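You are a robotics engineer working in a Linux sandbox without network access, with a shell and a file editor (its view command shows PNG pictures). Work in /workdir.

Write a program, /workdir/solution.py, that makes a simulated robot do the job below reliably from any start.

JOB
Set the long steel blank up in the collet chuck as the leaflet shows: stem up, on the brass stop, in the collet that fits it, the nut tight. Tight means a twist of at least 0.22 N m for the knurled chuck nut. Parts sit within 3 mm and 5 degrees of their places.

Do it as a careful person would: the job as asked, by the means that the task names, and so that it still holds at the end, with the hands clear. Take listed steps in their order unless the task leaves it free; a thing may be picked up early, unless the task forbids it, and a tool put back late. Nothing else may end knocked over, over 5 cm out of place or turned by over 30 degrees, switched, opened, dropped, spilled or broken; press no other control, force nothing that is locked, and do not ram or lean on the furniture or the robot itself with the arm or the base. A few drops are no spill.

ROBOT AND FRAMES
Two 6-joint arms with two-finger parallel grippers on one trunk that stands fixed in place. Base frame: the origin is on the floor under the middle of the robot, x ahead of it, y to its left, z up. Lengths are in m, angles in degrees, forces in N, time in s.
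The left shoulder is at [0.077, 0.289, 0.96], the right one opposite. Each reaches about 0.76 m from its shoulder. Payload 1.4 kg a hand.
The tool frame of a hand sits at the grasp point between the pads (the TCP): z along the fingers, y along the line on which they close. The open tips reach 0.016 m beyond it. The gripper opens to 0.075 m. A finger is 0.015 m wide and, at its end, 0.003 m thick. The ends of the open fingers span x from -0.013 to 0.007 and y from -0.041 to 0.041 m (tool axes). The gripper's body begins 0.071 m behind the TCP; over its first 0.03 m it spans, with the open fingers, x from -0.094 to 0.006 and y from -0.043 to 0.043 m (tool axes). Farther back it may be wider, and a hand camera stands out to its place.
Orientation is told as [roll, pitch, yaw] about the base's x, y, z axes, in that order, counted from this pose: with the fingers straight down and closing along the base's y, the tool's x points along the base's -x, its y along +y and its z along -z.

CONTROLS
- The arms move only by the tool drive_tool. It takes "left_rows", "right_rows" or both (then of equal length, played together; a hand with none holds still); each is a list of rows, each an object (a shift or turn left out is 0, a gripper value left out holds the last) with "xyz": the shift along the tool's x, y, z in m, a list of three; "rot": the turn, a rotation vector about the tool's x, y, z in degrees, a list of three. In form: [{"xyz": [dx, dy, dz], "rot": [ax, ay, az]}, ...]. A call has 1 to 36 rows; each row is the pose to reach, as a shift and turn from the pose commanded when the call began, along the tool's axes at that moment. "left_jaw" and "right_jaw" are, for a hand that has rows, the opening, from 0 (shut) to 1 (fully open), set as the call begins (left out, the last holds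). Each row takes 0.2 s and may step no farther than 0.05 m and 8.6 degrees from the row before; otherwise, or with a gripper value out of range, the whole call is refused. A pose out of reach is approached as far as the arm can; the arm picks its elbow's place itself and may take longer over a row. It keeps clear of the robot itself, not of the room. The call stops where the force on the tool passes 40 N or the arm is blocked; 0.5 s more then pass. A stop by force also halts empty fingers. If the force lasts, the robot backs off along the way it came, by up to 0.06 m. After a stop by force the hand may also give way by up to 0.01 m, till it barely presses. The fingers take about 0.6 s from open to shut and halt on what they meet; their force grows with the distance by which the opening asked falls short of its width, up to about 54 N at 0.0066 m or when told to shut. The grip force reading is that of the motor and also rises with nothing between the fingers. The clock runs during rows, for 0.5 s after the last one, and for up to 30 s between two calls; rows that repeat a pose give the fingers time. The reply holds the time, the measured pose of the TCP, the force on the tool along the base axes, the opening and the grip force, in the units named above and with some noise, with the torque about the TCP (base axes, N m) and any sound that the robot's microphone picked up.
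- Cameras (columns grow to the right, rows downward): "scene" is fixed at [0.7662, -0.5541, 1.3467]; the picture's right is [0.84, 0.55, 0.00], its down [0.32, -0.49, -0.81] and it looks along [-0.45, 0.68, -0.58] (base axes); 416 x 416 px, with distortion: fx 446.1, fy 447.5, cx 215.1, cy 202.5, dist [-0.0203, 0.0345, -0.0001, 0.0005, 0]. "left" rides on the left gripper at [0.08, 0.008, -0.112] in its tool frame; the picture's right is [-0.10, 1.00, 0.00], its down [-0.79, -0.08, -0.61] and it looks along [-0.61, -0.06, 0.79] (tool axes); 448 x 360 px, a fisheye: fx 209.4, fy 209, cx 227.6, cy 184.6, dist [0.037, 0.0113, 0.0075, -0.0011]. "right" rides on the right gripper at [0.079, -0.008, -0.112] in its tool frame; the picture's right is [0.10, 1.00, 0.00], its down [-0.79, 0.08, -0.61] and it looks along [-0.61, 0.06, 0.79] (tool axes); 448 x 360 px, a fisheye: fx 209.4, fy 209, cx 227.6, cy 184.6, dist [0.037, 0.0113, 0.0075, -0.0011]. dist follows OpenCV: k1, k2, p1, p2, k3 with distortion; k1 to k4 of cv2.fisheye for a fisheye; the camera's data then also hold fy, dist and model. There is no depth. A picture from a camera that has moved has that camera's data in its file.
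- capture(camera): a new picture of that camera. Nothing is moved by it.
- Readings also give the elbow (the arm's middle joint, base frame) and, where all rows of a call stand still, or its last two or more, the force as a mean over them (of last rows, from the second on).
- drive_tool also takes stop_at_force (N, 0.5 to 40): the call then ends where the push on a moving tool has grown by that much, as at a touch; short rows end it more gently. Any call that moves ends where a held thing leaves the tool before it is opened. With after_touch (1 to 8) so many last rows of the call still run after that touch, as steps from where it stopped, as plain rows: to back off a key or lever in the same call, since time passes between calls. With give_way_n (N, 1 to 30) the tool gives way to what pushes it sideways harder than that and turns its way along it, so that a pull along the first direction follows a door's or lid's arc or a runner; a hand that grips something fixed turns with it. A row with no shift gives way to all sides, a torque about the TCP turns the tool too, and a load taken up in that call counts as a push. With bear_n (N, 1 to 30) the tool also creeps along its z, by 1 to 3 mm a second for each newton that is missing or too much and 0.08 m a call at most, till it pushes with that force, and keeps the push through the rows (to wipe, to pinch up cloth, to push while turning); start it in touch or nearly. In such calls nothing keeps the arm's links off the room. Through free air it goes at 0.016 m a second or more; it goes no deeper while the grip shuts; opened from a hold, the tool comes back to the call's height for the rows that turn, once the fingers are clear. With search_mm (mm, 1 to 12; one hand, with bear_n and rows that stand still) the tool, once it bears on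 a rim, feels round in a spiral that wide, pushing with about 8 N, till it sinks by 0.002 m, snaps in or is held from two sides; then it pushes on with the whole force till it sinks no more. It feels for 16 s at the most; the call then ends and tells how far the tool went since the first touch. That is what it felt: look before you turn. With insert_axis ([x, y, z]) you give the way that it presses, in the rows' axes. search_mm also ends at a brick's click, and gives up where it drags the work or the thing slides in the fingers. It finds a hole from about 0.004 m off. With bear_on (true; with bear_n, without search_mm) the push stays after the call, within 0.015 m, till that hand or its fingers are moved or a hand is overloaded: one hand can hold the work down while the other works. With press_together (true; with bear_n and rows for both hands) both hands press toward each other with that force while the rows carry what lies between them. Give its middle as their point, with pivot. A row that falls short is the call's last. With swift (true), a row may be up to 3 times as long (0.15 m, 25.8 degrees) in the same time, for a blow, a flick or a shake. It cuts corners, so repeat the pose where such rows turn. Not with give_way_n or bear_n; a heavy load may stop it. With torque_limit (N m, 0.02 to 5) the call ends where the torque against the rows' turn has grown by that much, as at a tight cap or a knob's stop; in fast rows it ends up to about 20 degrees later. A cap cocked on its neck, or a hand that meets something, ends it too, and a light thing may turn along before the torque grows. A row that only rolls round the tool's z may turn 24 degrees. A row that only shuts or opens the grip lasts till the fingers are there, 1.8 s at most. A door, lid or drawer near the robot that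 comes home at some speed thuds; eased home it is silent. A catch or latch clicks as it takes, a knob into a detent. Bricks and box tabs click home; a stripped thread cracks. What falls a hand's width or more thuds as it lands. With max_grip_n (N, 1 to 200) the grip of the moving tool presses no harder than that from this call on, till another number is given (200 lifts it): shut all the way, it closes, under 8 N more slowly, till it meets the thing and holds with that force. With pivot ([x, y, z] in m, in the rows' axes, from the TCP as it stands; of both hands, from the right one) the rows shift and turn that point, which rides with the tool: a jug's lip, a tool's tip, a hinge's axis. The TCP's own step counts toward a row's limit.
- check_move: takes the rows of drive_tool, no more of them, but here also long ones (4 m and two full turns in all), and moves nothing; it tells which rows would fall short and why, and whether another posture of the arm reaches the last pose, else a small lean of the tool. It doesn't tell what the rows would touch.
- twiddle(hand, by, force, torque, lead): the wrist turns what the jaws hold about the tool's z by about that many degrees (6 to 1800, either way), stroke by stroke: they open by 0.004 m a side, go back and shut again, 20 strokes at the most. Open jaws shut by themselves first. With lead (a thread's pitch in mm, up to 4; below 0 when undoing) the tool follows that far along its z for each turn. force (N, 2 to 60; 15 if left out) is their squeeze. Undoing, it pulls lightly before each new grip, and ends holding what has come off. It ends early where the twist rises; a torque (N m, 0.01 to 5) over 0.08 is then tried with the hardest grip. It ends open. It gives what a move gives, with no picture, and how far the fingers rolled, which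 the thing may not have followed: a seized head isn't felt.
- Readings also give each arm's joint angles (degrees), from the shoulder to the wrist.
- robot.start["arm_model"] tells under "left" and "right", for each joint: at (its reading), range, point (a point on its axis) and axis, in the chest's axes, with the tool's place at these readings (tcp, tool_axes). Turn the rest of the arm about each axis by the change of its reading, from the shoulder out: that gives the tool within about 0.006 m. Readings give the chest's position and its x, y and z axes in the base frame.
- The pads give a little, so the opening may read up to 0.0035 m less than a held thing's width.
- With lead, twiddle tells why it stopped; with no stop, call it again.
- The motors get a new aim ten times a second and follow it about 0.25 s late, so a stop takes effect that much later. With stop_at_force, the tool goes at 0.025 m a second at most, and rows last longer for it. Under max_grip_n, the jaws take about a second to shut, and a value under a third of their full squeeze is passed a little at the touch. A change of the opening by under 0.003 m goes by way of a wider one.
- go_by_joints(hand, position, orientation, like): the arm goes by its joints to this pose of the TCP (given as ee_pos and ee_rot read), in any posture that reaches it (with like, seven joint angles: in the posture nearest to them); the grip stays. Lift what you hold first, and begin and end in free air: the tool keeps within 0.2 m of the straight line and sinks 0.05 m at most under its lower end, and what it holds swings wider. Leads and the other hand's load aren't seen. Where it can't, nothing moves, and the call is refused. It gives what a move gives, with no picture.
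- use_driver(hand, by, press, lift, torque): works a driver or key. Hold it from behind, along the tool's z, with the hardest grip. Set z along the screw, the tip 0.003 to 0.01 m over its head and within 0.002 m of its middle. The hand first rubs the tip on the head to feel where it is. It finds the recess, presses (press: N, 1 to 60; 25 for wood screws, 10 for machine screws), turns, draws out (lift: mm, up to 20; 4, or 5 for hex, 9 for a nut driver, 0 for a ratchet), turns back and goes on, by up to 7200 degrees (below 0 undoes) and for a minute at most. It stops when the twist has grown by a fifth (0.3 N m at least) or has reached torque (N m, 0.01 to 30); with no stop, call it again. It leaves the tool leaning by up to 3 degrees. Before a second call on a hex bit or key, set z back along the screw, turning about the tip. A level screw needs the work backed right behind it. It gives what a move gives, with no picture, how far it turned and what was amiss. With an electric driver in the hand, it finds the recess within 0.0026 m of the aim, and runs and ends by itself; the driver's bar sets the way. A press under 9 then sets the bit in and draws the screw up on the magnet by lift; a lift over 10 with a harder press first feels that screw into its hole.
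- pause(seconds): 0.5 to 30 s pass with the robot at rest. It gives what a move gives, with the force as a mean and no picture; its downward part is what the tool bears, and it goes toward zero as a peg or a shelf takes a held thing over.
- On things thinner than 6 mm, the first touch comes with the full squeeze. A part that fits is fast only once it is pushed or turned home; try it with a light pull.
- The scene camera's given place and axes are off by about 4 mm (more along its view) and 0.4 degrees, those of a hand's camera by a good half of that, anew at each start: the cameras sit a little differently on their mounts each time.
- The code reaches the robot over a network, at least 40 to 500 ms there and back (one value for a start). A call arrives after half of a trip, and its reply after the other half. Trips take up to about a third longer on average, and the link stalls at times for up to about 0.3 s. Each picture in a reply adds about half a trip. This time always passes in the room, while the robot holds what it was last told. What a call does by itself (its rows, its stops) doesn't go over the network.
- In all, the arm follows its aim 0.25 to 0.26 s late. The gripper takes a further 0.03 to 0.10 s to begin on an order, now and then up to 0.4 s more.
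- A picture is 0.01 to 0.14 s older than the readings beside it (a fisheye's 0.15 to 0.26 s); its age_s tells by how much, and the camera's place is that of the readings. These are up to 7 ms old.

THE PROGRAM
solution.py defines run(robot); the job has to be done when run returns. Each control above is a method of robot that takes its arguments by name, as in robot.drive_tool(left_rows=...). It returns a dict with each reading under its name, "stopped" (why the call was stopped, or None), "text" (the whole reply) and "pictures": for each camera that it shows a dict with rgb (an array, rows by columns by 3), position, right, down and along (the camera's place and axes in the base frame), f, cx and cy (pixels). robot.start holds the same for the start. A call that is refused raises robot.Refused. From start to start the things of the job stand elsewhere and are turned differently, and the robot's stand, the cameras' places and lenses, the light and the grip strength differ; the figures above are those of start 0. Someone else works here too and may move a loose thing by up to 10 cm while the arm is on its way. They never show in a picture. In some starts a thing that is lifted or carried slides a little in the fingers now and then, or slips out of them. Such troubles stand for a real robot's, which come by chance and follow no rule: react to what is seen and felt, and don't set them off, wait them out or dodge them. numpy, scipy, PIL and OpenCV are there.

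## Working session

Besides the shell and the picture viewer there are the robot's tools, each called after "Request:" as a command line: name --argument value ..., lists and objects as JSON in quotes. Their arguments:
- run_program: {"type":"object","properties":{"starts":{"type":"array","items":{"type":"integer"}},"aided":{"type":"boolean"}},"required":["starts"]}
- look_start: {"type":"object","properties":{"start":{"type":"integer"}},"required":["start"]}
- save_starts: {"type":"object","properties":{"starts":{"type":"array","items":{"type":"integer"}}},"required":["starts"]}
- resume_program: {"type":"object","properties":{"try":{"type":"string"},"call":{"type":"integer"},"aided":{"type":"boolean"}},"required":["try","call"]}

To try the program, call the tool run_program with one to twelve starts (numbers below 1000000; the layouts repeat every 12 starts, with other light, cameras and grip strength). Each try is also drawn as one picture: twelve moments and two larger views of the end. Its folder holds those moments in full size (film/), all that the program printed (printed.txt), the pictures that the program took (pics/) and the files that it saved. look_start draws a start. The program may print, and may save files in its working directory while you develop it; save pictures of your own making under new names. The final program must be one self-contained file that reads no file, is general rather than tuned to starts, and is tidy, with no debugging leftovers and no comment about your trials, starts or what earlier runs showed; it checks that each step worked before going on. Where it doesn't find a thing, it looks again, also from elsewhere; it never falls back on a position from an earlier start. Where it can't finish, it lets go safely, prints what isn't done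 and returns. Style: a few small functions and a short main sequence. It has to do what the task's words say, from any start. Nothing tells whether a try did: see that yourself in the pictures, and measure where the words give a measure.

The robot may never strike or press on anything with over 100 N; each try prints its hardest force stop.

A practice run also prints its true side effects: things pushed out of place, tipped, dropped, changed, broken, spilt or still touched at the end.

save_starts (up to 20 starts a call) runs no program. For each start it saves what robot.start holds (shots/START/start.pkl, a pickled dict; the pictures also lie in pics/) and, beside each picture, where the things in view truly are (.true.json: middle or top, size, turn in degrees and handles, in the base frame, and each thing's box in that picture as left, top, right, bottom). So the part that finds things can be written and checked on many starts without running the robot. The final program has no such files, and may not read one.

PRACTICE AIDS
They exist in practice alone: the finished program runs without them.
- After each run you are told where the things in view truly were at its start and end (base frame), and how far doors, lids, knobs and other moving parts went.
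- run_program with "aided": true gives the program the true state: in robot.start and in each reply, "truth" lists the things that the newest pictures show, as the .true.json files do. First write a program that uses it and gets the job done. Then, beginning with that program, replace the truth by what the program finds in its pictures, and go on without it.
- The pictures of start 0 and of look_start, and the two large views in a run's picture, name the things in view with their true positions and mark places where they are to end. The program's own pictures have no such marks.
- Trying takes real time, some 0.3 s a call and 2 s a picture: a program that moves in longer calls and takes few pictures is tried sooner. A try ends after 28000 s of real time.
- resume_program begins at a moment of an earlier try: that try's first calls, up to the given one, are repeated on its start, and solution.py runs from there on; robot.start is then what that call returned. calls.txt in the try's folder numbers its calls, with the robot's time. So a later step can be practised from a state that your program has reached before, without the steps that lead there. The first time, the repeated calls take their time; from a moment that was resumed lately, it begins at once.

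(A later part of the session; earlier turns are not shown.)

View /workdir/runs/050_start703/film.png

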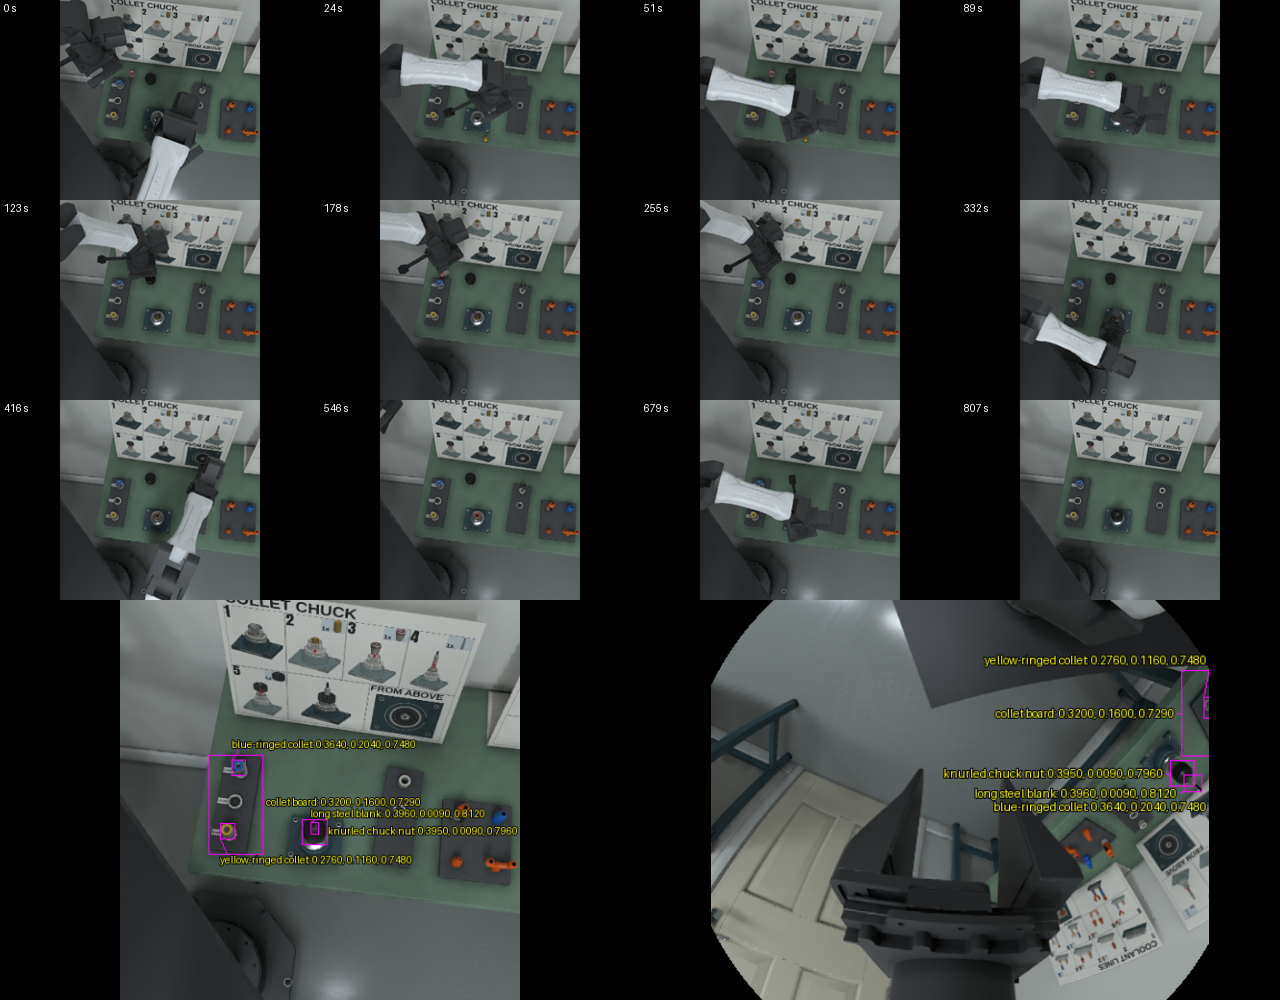

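Request:
run_program --starts '[81200,172801,263402,354003,444604,535205,625806,716407,807008,897609,988210,78811]'

```text
start 81200: the program ran to its end; ended at 703 s after 376 calls; force stops 0; side effects: none; picture: runs/051_start81200/film.png
truly, at the start (base frame, m): depth stop middle [0.338, 0.073, 0.735], turned 33.0 degrees; red-ringed collet middle [0.634, 0.027, 0.738], turned -115.0 degrees; long steel blank middle [0.563, -0.018, 0.772], turned -48.0 degrees; knurled chuck nut middle [0.506, 0.132, 0.733], turned 42.0 degrees; yellow-ringed collet middle [0.277, 0.117, 0.748], turned -45.0 degrees; blue-ringed collet middle [0.364, 0.204, 0.748], turned -45.0 degrees; collet board middle [0.32, 0.16, 0.729], turned -45.0 degrees; collet chuck leaflet middle [0.601, 0.215, 0.867], turned -45.0 degrees; chuck parts board middle [0.514, -0.062, 0.732], turned -48.0 degrees; round nozzle middle [0.574, -0.185, 0.746], turned -45.0 degrees; coolant valve fitting middle [0.634, -0.125, 0.759], turned -45.0 degrees
truly, at the end (base frame, m): long steel blank middle [0.396, 0.009, 0.812], turned -48.0 degrees; knurled chuck nut middle [0.395, 0.009, 0.796], turned -30.0 degrees; blue-ringed collet middle [0.364, 0.204, 0.748], turned -45.0 degrees; collet board middle [0.32, 0.16, 0.729], turned -45.0 degrees; yellow-ringed collet middle [0.277, 0.117, 0.748], turned -45.0 degrees
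the collet is not where it was
The nut went down by 4.8 mm and bore 0.47 N m.

start 172801: the program ran to its end; ended at 577 s after 261 calls; force stops 0; side effects: none; picture: runs/051_start172801/film.png
truly, at the start (base frame, m): depth stop middle [0.46, 0.155, 0.735], turned 83.0 degrees; red-ringed collet middle [0.499, 0.024, 0.738], turned 103.0 degrees; long steel blank middle [0.602, -0.036, 0.772], turned -47.0 degrees; knurled chuck nut middle [0.577, 0.071, 0.733], turned -178.0 degrees; yellow-ringed collet middle [0.277, 0.117, 0.748], turned -45.0 degrees; blue-ringed collet middle [0.364, 0.204, 0.748], turned -45.0 degrees; collet board middle [0.32, 0.16, 0.729], turned -45.0 degrees; collet chuck leaflet middle [0.601, 0.215, 0.867], turned -45.0 degrees; chuck parts board middle [0.554, -0.081, 0.732], turned -47.0 degrees; round nozzle middle [0.574, -0.185, 0.746], turned -45.0 degrees
truly, at the end (base frame, m): long steel blank middle [0.396, 0.009, 0.812], turned -27.0 degrees; knurled chuck nut middle [0.395, 0.009, 0.797], turned 148.0 degrees; blue-ringed collet middle [0.364, 0.204, 0.748], turned -45.0 degrees; yellow-ringed collet middle [0.277, 0.117, 0.748], turned -45.0 degrees; collet board middle [0.32, 0.16, 0.729], turned -45.0 degrees
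The nut went down by 3.9 mm and bore 0.52 N m.

start 263402: the program ran to its end; ended at 520 s after 291 calls; force stops 0; side effects: none; picture: runs/051_start263402/film.png
truly, at the start (base frame, m): depth stop middle [0.395, -0.088, 0.735], turned -100.0 degrees; red-ringed collet middle [0.499, -0.007, 0.738], turned -52.0 degrees; long steel blank middle [0.622, 0.001, 0.772], turned -41.0 degrees; knurled chuck nut middle [0.488, 0.143, 0.733], turned -172.0 degrees; yellow-ringed collet middle [0.277, 0.117, 0.748], turned -45.0 degrees; blue-ringed collet middle [0.364, 0.204, 0.748], turned -45.0 degrees; collet board middle [0.32, 0.16, 0.729], turned -45.0 degrees; collet chuck leaflet middle [0.606, 0.218, 0.867], turned -46.0 degrees; round nozzle middle [0.574, -0.185, 0.746], turned -45.0 degrees; chuck parts board middle [0.578, -0.049, 0.732], turned -41.0 degrees
truly, at the end (base frame, m): long steel blank middle [0.396, 0.009, 0.812], turned -43.0 degrees; knurled chuck nut middle [0.395, 0.009, 0.796], turned -4.0 degrees; blue-ringed collet middle [0.364, 0.204, 0.748], turned -45.0 degrees; yellow-ringed collet middle [0.277, 0.117, 0.748], turned -45.0 degrees; collet board middle [0.32, 0.16, 0.729], turned -45.0 degrees
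The nut went down by 4.5 mm and bore 0.46 N m.

start 354003: the program ran to its end; ended at 578 s after 265 calls; force stops 0; side effects: none; picture: runs/051_start354003/film.png
truly, at the start (base frame, m): depth stop middle [0.69, -0.039, 0.735], turned 109.0 degrees; red-ringed collet middle [0.408, 0.145, 0.738], turned -157.0 degrees; long steel blank middle [0.593, -0.019, 0.772], turned -45.0 degrees; knurled chuck nut middle [0.503, 0.086, 0.733], turned 49.0 degrees; blue-ringed collet middle [0.364, 0.204, 0.748], turned -45.0 degrees; yellow-ringed collet middle [0.277, 0.117, 0.748], turned -45.0 degrees; collet board middle [0.32, 0.16, 0.729], turned -45.0 degrees; collet chuck leaflet middle [0.608, 0.178, 0.867], turned -47.0 degrees; chuck parts board middle [0.547, -0.066, 0.732], turned -45.0 degrees; round nozzle middle [0.574, -0.185, 0.746], turned -45.0 degrees
truly, at the end (base frame, m): long steel blank middle [0.395, 0.009, 0.812], turned -56.0 degrees; knurled chuck nut middle [0.395, 0.009, 0.797], turned 44.0 degrees; blue-ringed collet middle [0.364, 0.204, 0.748], turned -45.0 degrees; collet board middle [0.32, 0.16, 0.729], turned -45.0 degrees; yellow-ringed collet middle [0.277, 0.117, 0.748], turned -45.0 degrees
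The nut went down by 4.4 mm and bore 0.54 N m.

start 444604: the program ran to its end; ended at 489 s after 276 calls; force stops 0; side effects: none; picture: runs/051_start444604/film.png
truly, at the start (base frame, m): depth stop middle [0.571, 0.103, 0.735], turned 8.0 degrees; red-ringed collet middle [0.568, 0.183, 0.738], turned 120.0 degrees; long steel blank middle [0.624, -0.027, 0.772], turned -106.0 degrees; knurled chuck nut middle [0.433, 0.183, 0.738], turned 116.0 degrees; yellow-ringed collet middle [0.478, 0.287, 0.748], turned -90.0 degrees; round nozzle middle [0.475, -0.137, 0.746], turned -90.0 degrees; collet board middle [0.54, 0.287, 0.729], turned -90.0 degrees; two-way branch middle [0.475, -0.209, 0.752], turned -90.0 degrees; blue-ringed collet middle [0.602, 0.287, 0.748], turned -90.0 degrees; coolant valve fitting middle [0.56, -0.137, 0.759], turned -90.0 degrees; hose board middle [0.52, -0.173, 0.73], turned -90.0 degrees; chuck parts board middle [0.561, -0.009, 0.732], turned -106.0 degrees; short hose piece middle [0.565, -0.209, 0.751], turned -90.0 degrees
truly, at the end (base frame, m): long steel blank middle [0.486, 0.127, 0.812], turned -86.0 degrees; knurled chuck nut middle [0.486, 0.127, 0.797], turned 113.0 degrees; yellow-ringed collet middle [0.478, 0.287, 0.748], turned -90.0 degrees; two-way branch middle [0.475, -0.209, 0.752], turned -90.0 degrees
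The nut went down by 4.5 mm and bore 0.58 N m.

start 535205: the program ran to its end; ended at 598 s after 301 calls; force stops 0; side effects: none; picture: runs/051_start535205/film.png
truly, at the start (base frame, m): depth stop middle [0.447, -0.056, 0.735], turned -14.0 degrees; red-ringed collet middle [0.407, 0.113, 0.738], turned -1.0 degrees; long steel blank middle [0.575, -0.02, 0.772], turned -41.0 degrees; knurled chuck nut middle [0.469, 0.085, 0.733], turned 123.0 degrees; yellow-ringed collet middle [0.277, 0.117, 0.748], turned -45.0 degrees; blue-ringed collet middle [0.364, 0.204, 0.748], turned -45.0 degrees; collet board middle [0.32, 0.16, 0.729], turned -45.0 degrees; chuck parts board middle [0.532, -0.071, 0.732], turned -41.0 degrees; collet chuck leaflet middle [0.623, 0.191, 0.867], turned -45.0 degrees; round nozzle middle [0.574, -0.185, 0.746], turned -45.0 degrees; coolant valve fitting middle [0.634, -0.125, 0.759], turned -45.0 degrees; two-way branch middle [0.625, -0.236, 0.752], turned -45.0 degrees; hose board middle [0.631, -0.179, 0.73], turned -45.0 degrees; short hose piece middle [0.689, -0.173, 0.751], turned -45.0 degrees
truly, at the end (base frame, m): long steel blank middle [0.396, 0.01, 0.812], turned -38.0 degrees; knurled chuck nut middle [0.395, 0.009, 0.796], turned 47.0 degrees; blue-ringed collet middle [0.364, 0.204, 0.748], turned -45.0 degrees; collet board middle [0.32, 0.16, 0.729], turned -45.0 degrees; yellow-ringed collet middle [0.277, 0.117, 0.748], turned -45.0 degrees
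the stop is not where it was
The nut went down by 5.0 mm and bore 0.45 N m.

start 625806: the program ran to its end; ended at 391 s after 229 calls; force stops 0; side effects: none; picture: runs/051_start625806/film.png
truly, at the start (base frame, m): depth stop middle [0.423, 0.444, 0.735], turned 109.0 degrees; red-ringed collet middle [0.427, 0.238, 0.738], turned -17.0 degrees; long steel blank middle [0.573, 0.371, 0.772], turned -38.0 degrees; knurled chuck nut middle [0.266, 0.356, 0.733], turned -50.0 degrees; yellow-ringed collet middle [0.241, 0.435, 0.748], turned -45.0 degrees; blue-ringed collet middle [0.329, 0.523, 0.748], turned -45.0 degrees; collet board middle [0.285, 0.479, 0.729], turned -45.0 degrees; collet chuck leaflet middle [0.565, 0.533, 0.867], turned -45.0 degrees; round nozzle middle [0.539, 0.133, 0.746], turned -45.0 degrees; chuck parts board middle [0.533, 0.319, 0.732], turned -38.0 degrees; two-way branch middle [0.59, 0.082, 0.752], turned -45.0 degrees; hose board middle [0.596, 0.139, 0.73], turned -45.0 degrees; coolant valve fitting middle [0.599, 0.193, 0.759], turned -45.0 degrees
truly, at the end (base frame, m): long steel blank middle [0.36, 0.327, 0.812], turned 45.0 degrees; knurled chuck nut middle [0.36, 0.327, 0.796], turned 114.0 degrees; yellow-ringed collet middle [0.241, 0.435, 0.748], turned -45.0 degrees; collet board middle [0.285, 0.479, 0.729], turned -45.0 degrees; blue-ringed collet middle [0.329, 0.523, 0.748], turned -45.0 degrees; collet chuck leaflet middle [0.565, 0.533, 0.867], turned -45.0 degrees; chuck parts board middle [0.533, 0.319, 0.732], turned -38.0 degrees
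The nut went down by 4.5 mm and bore 0.41 N m.

start 716407: the program ran to its end; ended at 472 s after 248 calls; force stops 0; side effects: none; picture: runs/051_start716407/film.png
truly, at the start (base frame, m): depth stop middle [0.373, -0.068, 0.735], turned -21.0 degrees; red-ringed collet middle [0.425, 0.209, 0.738], turned -24.0 degrees; long steel blank middle [0.599, -0.009, 0.772], turned -50.0 degrees; knurled chuck nut middle [0.473, 0.155, 0.733], turned -70.0 degrees; blue-ringed collet middle [0.364, 0.204, 0.748], turned -45.0 degrees; yellow-ringed collet middle [0.277, 0.117, 0.748], turned -45.0 degrees; collet board middle [0.32, 0.16, 0.729], turned -45.0 degrees; collet chuck leaflet middle [0.609, 0.198, 0.867], turned -46.0 degrees; chuck parts board middle [0.548, -0.052, 0.732], turned -50.0 degrees; round nozzle middle [0.574, -0.185, 0.746], turned -45.0 degrees; coolant valve fitting middle [0.634, -0.125, 0.759], turned -45.0 degrees
truly, at the end (base frame, m): long steel blank middle [0.396, 0.009, 0.812], turned -47.0 degrees; knurled chuck nut middle [0.395, 0.009, 0.796], turned -149.0 degrees; blue-ringed collet middle [0.364, 0.204, 0.748], turned -45.0 degrees; collet board middle [0.32, 0.16, 0.729], turned -45.0 degrees; yellow-ringed collet middle [0.277, 0.117, 0.748], turned -45.0 degrees
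The nut went down by 4.4 mm and bore 0.43 N m.

start 807008: the program ran to its end; ended at 646 s after 283 calls; force stops 0; side effects: none; picture: runs/051_start807008/film.png
truly, at the start (base frame, m): depth stop middle [0.338, 0.073, 0.735], turned 33.0 degrees; red-ringed collet middle [0.634, 0.027, 0.738], turned -115.0 degrees; long steel blank middle [0.563, -0.018, 0.772], turned -48.0 degrees; knurled chuck nut middle [0.506, 0.132, 0.733], turned 42.0 degrees; yellow-ringed collet middle [0.276, 0.117, 0.748], turned -45.0 degrees; blue-ringed collet middle [0.364, 0.204, 0.748], turned -45.0 degrees; collet board middle [0.32, 0.161, 0.729], turned -45.0 degrees; collet chuck leaflet middle [0.601, 0.215, 0.867], turned -45.0 degrees; chuck parts board middle [0.514, -0.062, 0.732], turned -48.0 degrees; round nozzle middle [0.574, -0.185, 0.746], turned -45.0 degrees; coolant valve fitting middle [0.634, -0.125, 0.759], turned -45.0 degrees
truly, at the end (base frame, m): long steel blank middle [0.396, 0.009, 0.812], turned -46.0 degrees; knurled chuck nut middle [0.395, 0.009, 0.796], turned -14.0 degrees; blue-ringed collet middle [0.364, 0.204, 0.748], turned -45.0 degrees; collet board middle [0.32, 0.161, 0.729], turned -45.0 degrees; yellow-ringed collet middle [0.276, 0.117, 0.748], turned -45.0 degrees
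the collet is not where it was
The nut went down by 4.6 mm and bore 0.39 N m.

start 897609: the program ran to its end; ended at 466 s after 258 calls; force stops 0; side effects: none; picture: runs/051_start897609/film.png
truly, at the start (base frame, m): depth stop middle [0.494, 0.047, 0.735], turned -75.0 degrees; red-ringed collet middle [0.395, 0.13, 0.738], turned 58.0 degrees; long steel blank middle [0.587, 0.038, 0.772], turned -43.0 degrees; knurled chuck nut middle [0.685, -0.032, 0.733], turned 93.0 degrees; blue-ringed collet middle [0.364, 0.204, 0.748], turned -45.0 degrees; yellow-ringed collet middle [0.277, 0.117, 0.748], turned -45.0 degrees; collet board middle [0.32, 0.16, 0.729], turned -45.0 degrees; collet chuck leaflet middle [0.598, 0.213, 0.867], turned -44.0 degrees; chuck parts board middle [0.542, -0.01, 0.732], turned -43.0 degrees
truly, at the end (base frame, m): red-ringed collet middle [0.395, 0.009, 0.788], turned -28.0 degrees; long steel blank middle [0.395, 0.009, 0.812], turned -60.0 degrees; knurled chuck nut middle [0.395, 0.009, 0.796], turned 17.0 degrees; blue-ringed collet middle [0.364, 0.204, 0.748], turned -45.0 degrees; yellow-ringed collet middle [0.277, 0.117, 0.748], turned -45.0 degrees; collet board middle [0.32, 0.16, 0.729], turned -45.0 degrees
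The nut went down by 6.0 mm and bore 0.43 N m.

start 988210: the program ran to its end; ended at 566 s after 331 calls; force stops 0; side effects: none; picture: runs/051_start988210/film.png
truly, at the start (base frame, m): depth stop middle [0.43, 0.167, 0.735], turned -132.0 degrees; red-ringed collet middle [0.479, 0.205, 0.738], turned -130.0 degrees; long steel blank middle [0.563, 0.055, 0.772], turned -25.0 degrees; knurled chuck nut middle [0.679, -0.024, 0.733], turned -113.0 degrees; yellow-ringed collet middle [0.277, 0.117, 0.748], turned -45.0 degrees; blue-ringed collet middle [0.364, 0.204, 0.748], turned -45.0 degrees; collet board middle [0.32, 0.16, 0.729], turned -45.0 degrees; collet chuck leaflet middle [0.601, 0.215, 0.867], turned -45.0 degrees; chuck parts board middle [0.535, -0.004, 0.732], turned -25.0 degrees; round nozzle middle [0.574, -0.185, 0.746], turned -45.0 degrees; coolant valve fitting middle [0.634, -0.125, 0.759], turned -45.0 degrees
truly, at the end (base frame, m): red-ringed collet middle [0.395, 0.009, 0.788], turned -150.0 degrees; long steel blank middle [0.395, 0.009, 0.812], turned -45.0 degrees; knurled chuck nut middle [0.395, 0.009, 0.797], turned -115.0 degrees; blue-ringed collet middle [0.364, 0.204, 0.748], turned -45.0 degrees; yellow-ringed collet middle [0.277, 0.117, 0.748], turned -45.0 degrees; collet board middle [0.32, 0.16, 0.729], turned -45.0 degrees
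the stop is not where it was
The nut went down by 5.4 mm and bore 0.42 N m.

start 78811: the program ran to its end; ended at 453 s after 267 calls; force stops 0; side effects: none; picture: runs/051_start78811/film.png
truly, at the start (base frame, m): depth stop middle [0.373, -0.068, 0.735], turned -21.0 degrees; red-ringed collet middle [0.425, 0.209, 0.738], turned -24.0 degrees; long steel blank middle [0.599, -0.009, 0.772], turned -50.0 degrees; knurled chuck nut middle [0.473, 0.155, 0.733], turned -70.0 degrees; yellow-ringed collet middle [0.276, 0.117, 0.748], turned -45.0 degrees; blue-ringed collet middle [0.364, 0.204, 0.748], turned -45.0 degrees; collet board middle [0.32, 0.161, 0.729], turned -45.0 degrees; collet chuck leaflet middle [0.609, 0.198, 0.867], turned -46.0 degrees; chuck parts board middle [0.548, -0.052, 0.732], turned -50.0 degrees; round nozzle middle [0.574, -0.185, 0.746], turned -45.0 degrees; coolant valve fitting middle [0.634, -0.125, 0.759], turned -45.0 degrees
truly, at the end (base frame, m): long steel blank middle [0.396, 0.009, 0.812], turned -40.0 degrees; knurled chuck nut middle [0.395, 0.009, 0.797], turned -101.0 degrees; blue-ringed collet middle [0.364, 0.204, 0.748], turned -45.0 degrees; collet board middle [0.32, 0.161, 0.729], turned -45.0 degrees; yellow-ringed collet middle [0.276, 0.117, 0.748], turned -45.0 degrees
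The nut went down by 4.4 mm and bore 0.71 N m.
```

```bash
cd /workdir; grep -n "#" solution.py | grep -v -- "-----"; grep -nE "open\(|pickle|truth|print\(" solution.py; python3 -c "print([s%12 for s in [81200, 172801, 263402, 354003, 444604, 535205, 625806, 716407, 807008, 897609, 988210, 78811]])"
```

```text
272:# name: tint, inner and outer radius, darkness of the middle, height
291:    if dark:  # tone down glints, and bring out the middle that a soft lens blurs
552:            arm.shortfall = np.zeros(6)  # in free air the hand bears on nothing
759:PROPPED = 105  # the tilt of a lying blank whose foot rests on something
934:    if part.name == "blank" and tilt:  # much else is grey: only what has turned so since the first views counts
1082:OPENINGS = ((0.018, 0, 0), (0.009, 0.002, 2.5), (0.008, 0.006, 9))  # spare width, clearance given up, extra effort
1084:# Grips on a part that lies hemmed in: how far below its usual grip, how much higher off the bench, at which skews.
1432:TWIST_STOP, TWIST_HELD = 0.4, 0.33  # N m; above the 0.22 asked for, since the wrist's friction shows in the reading
1420:            print(trouble)
1491:    print(f"The nut went down by {np.ptp(levels) / MM:.1f} mm and bore {max(twists):.2f} N m.")
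1515:        print(f"Stopped, since {trouble}. Not done: {', '.join(undone)}.")
1519:        print(f"The hands are not clear, since {trouble}.")
[8, 1, 2, 3, 4, 5, 6, 7, 8, 9, 10, 7]
```

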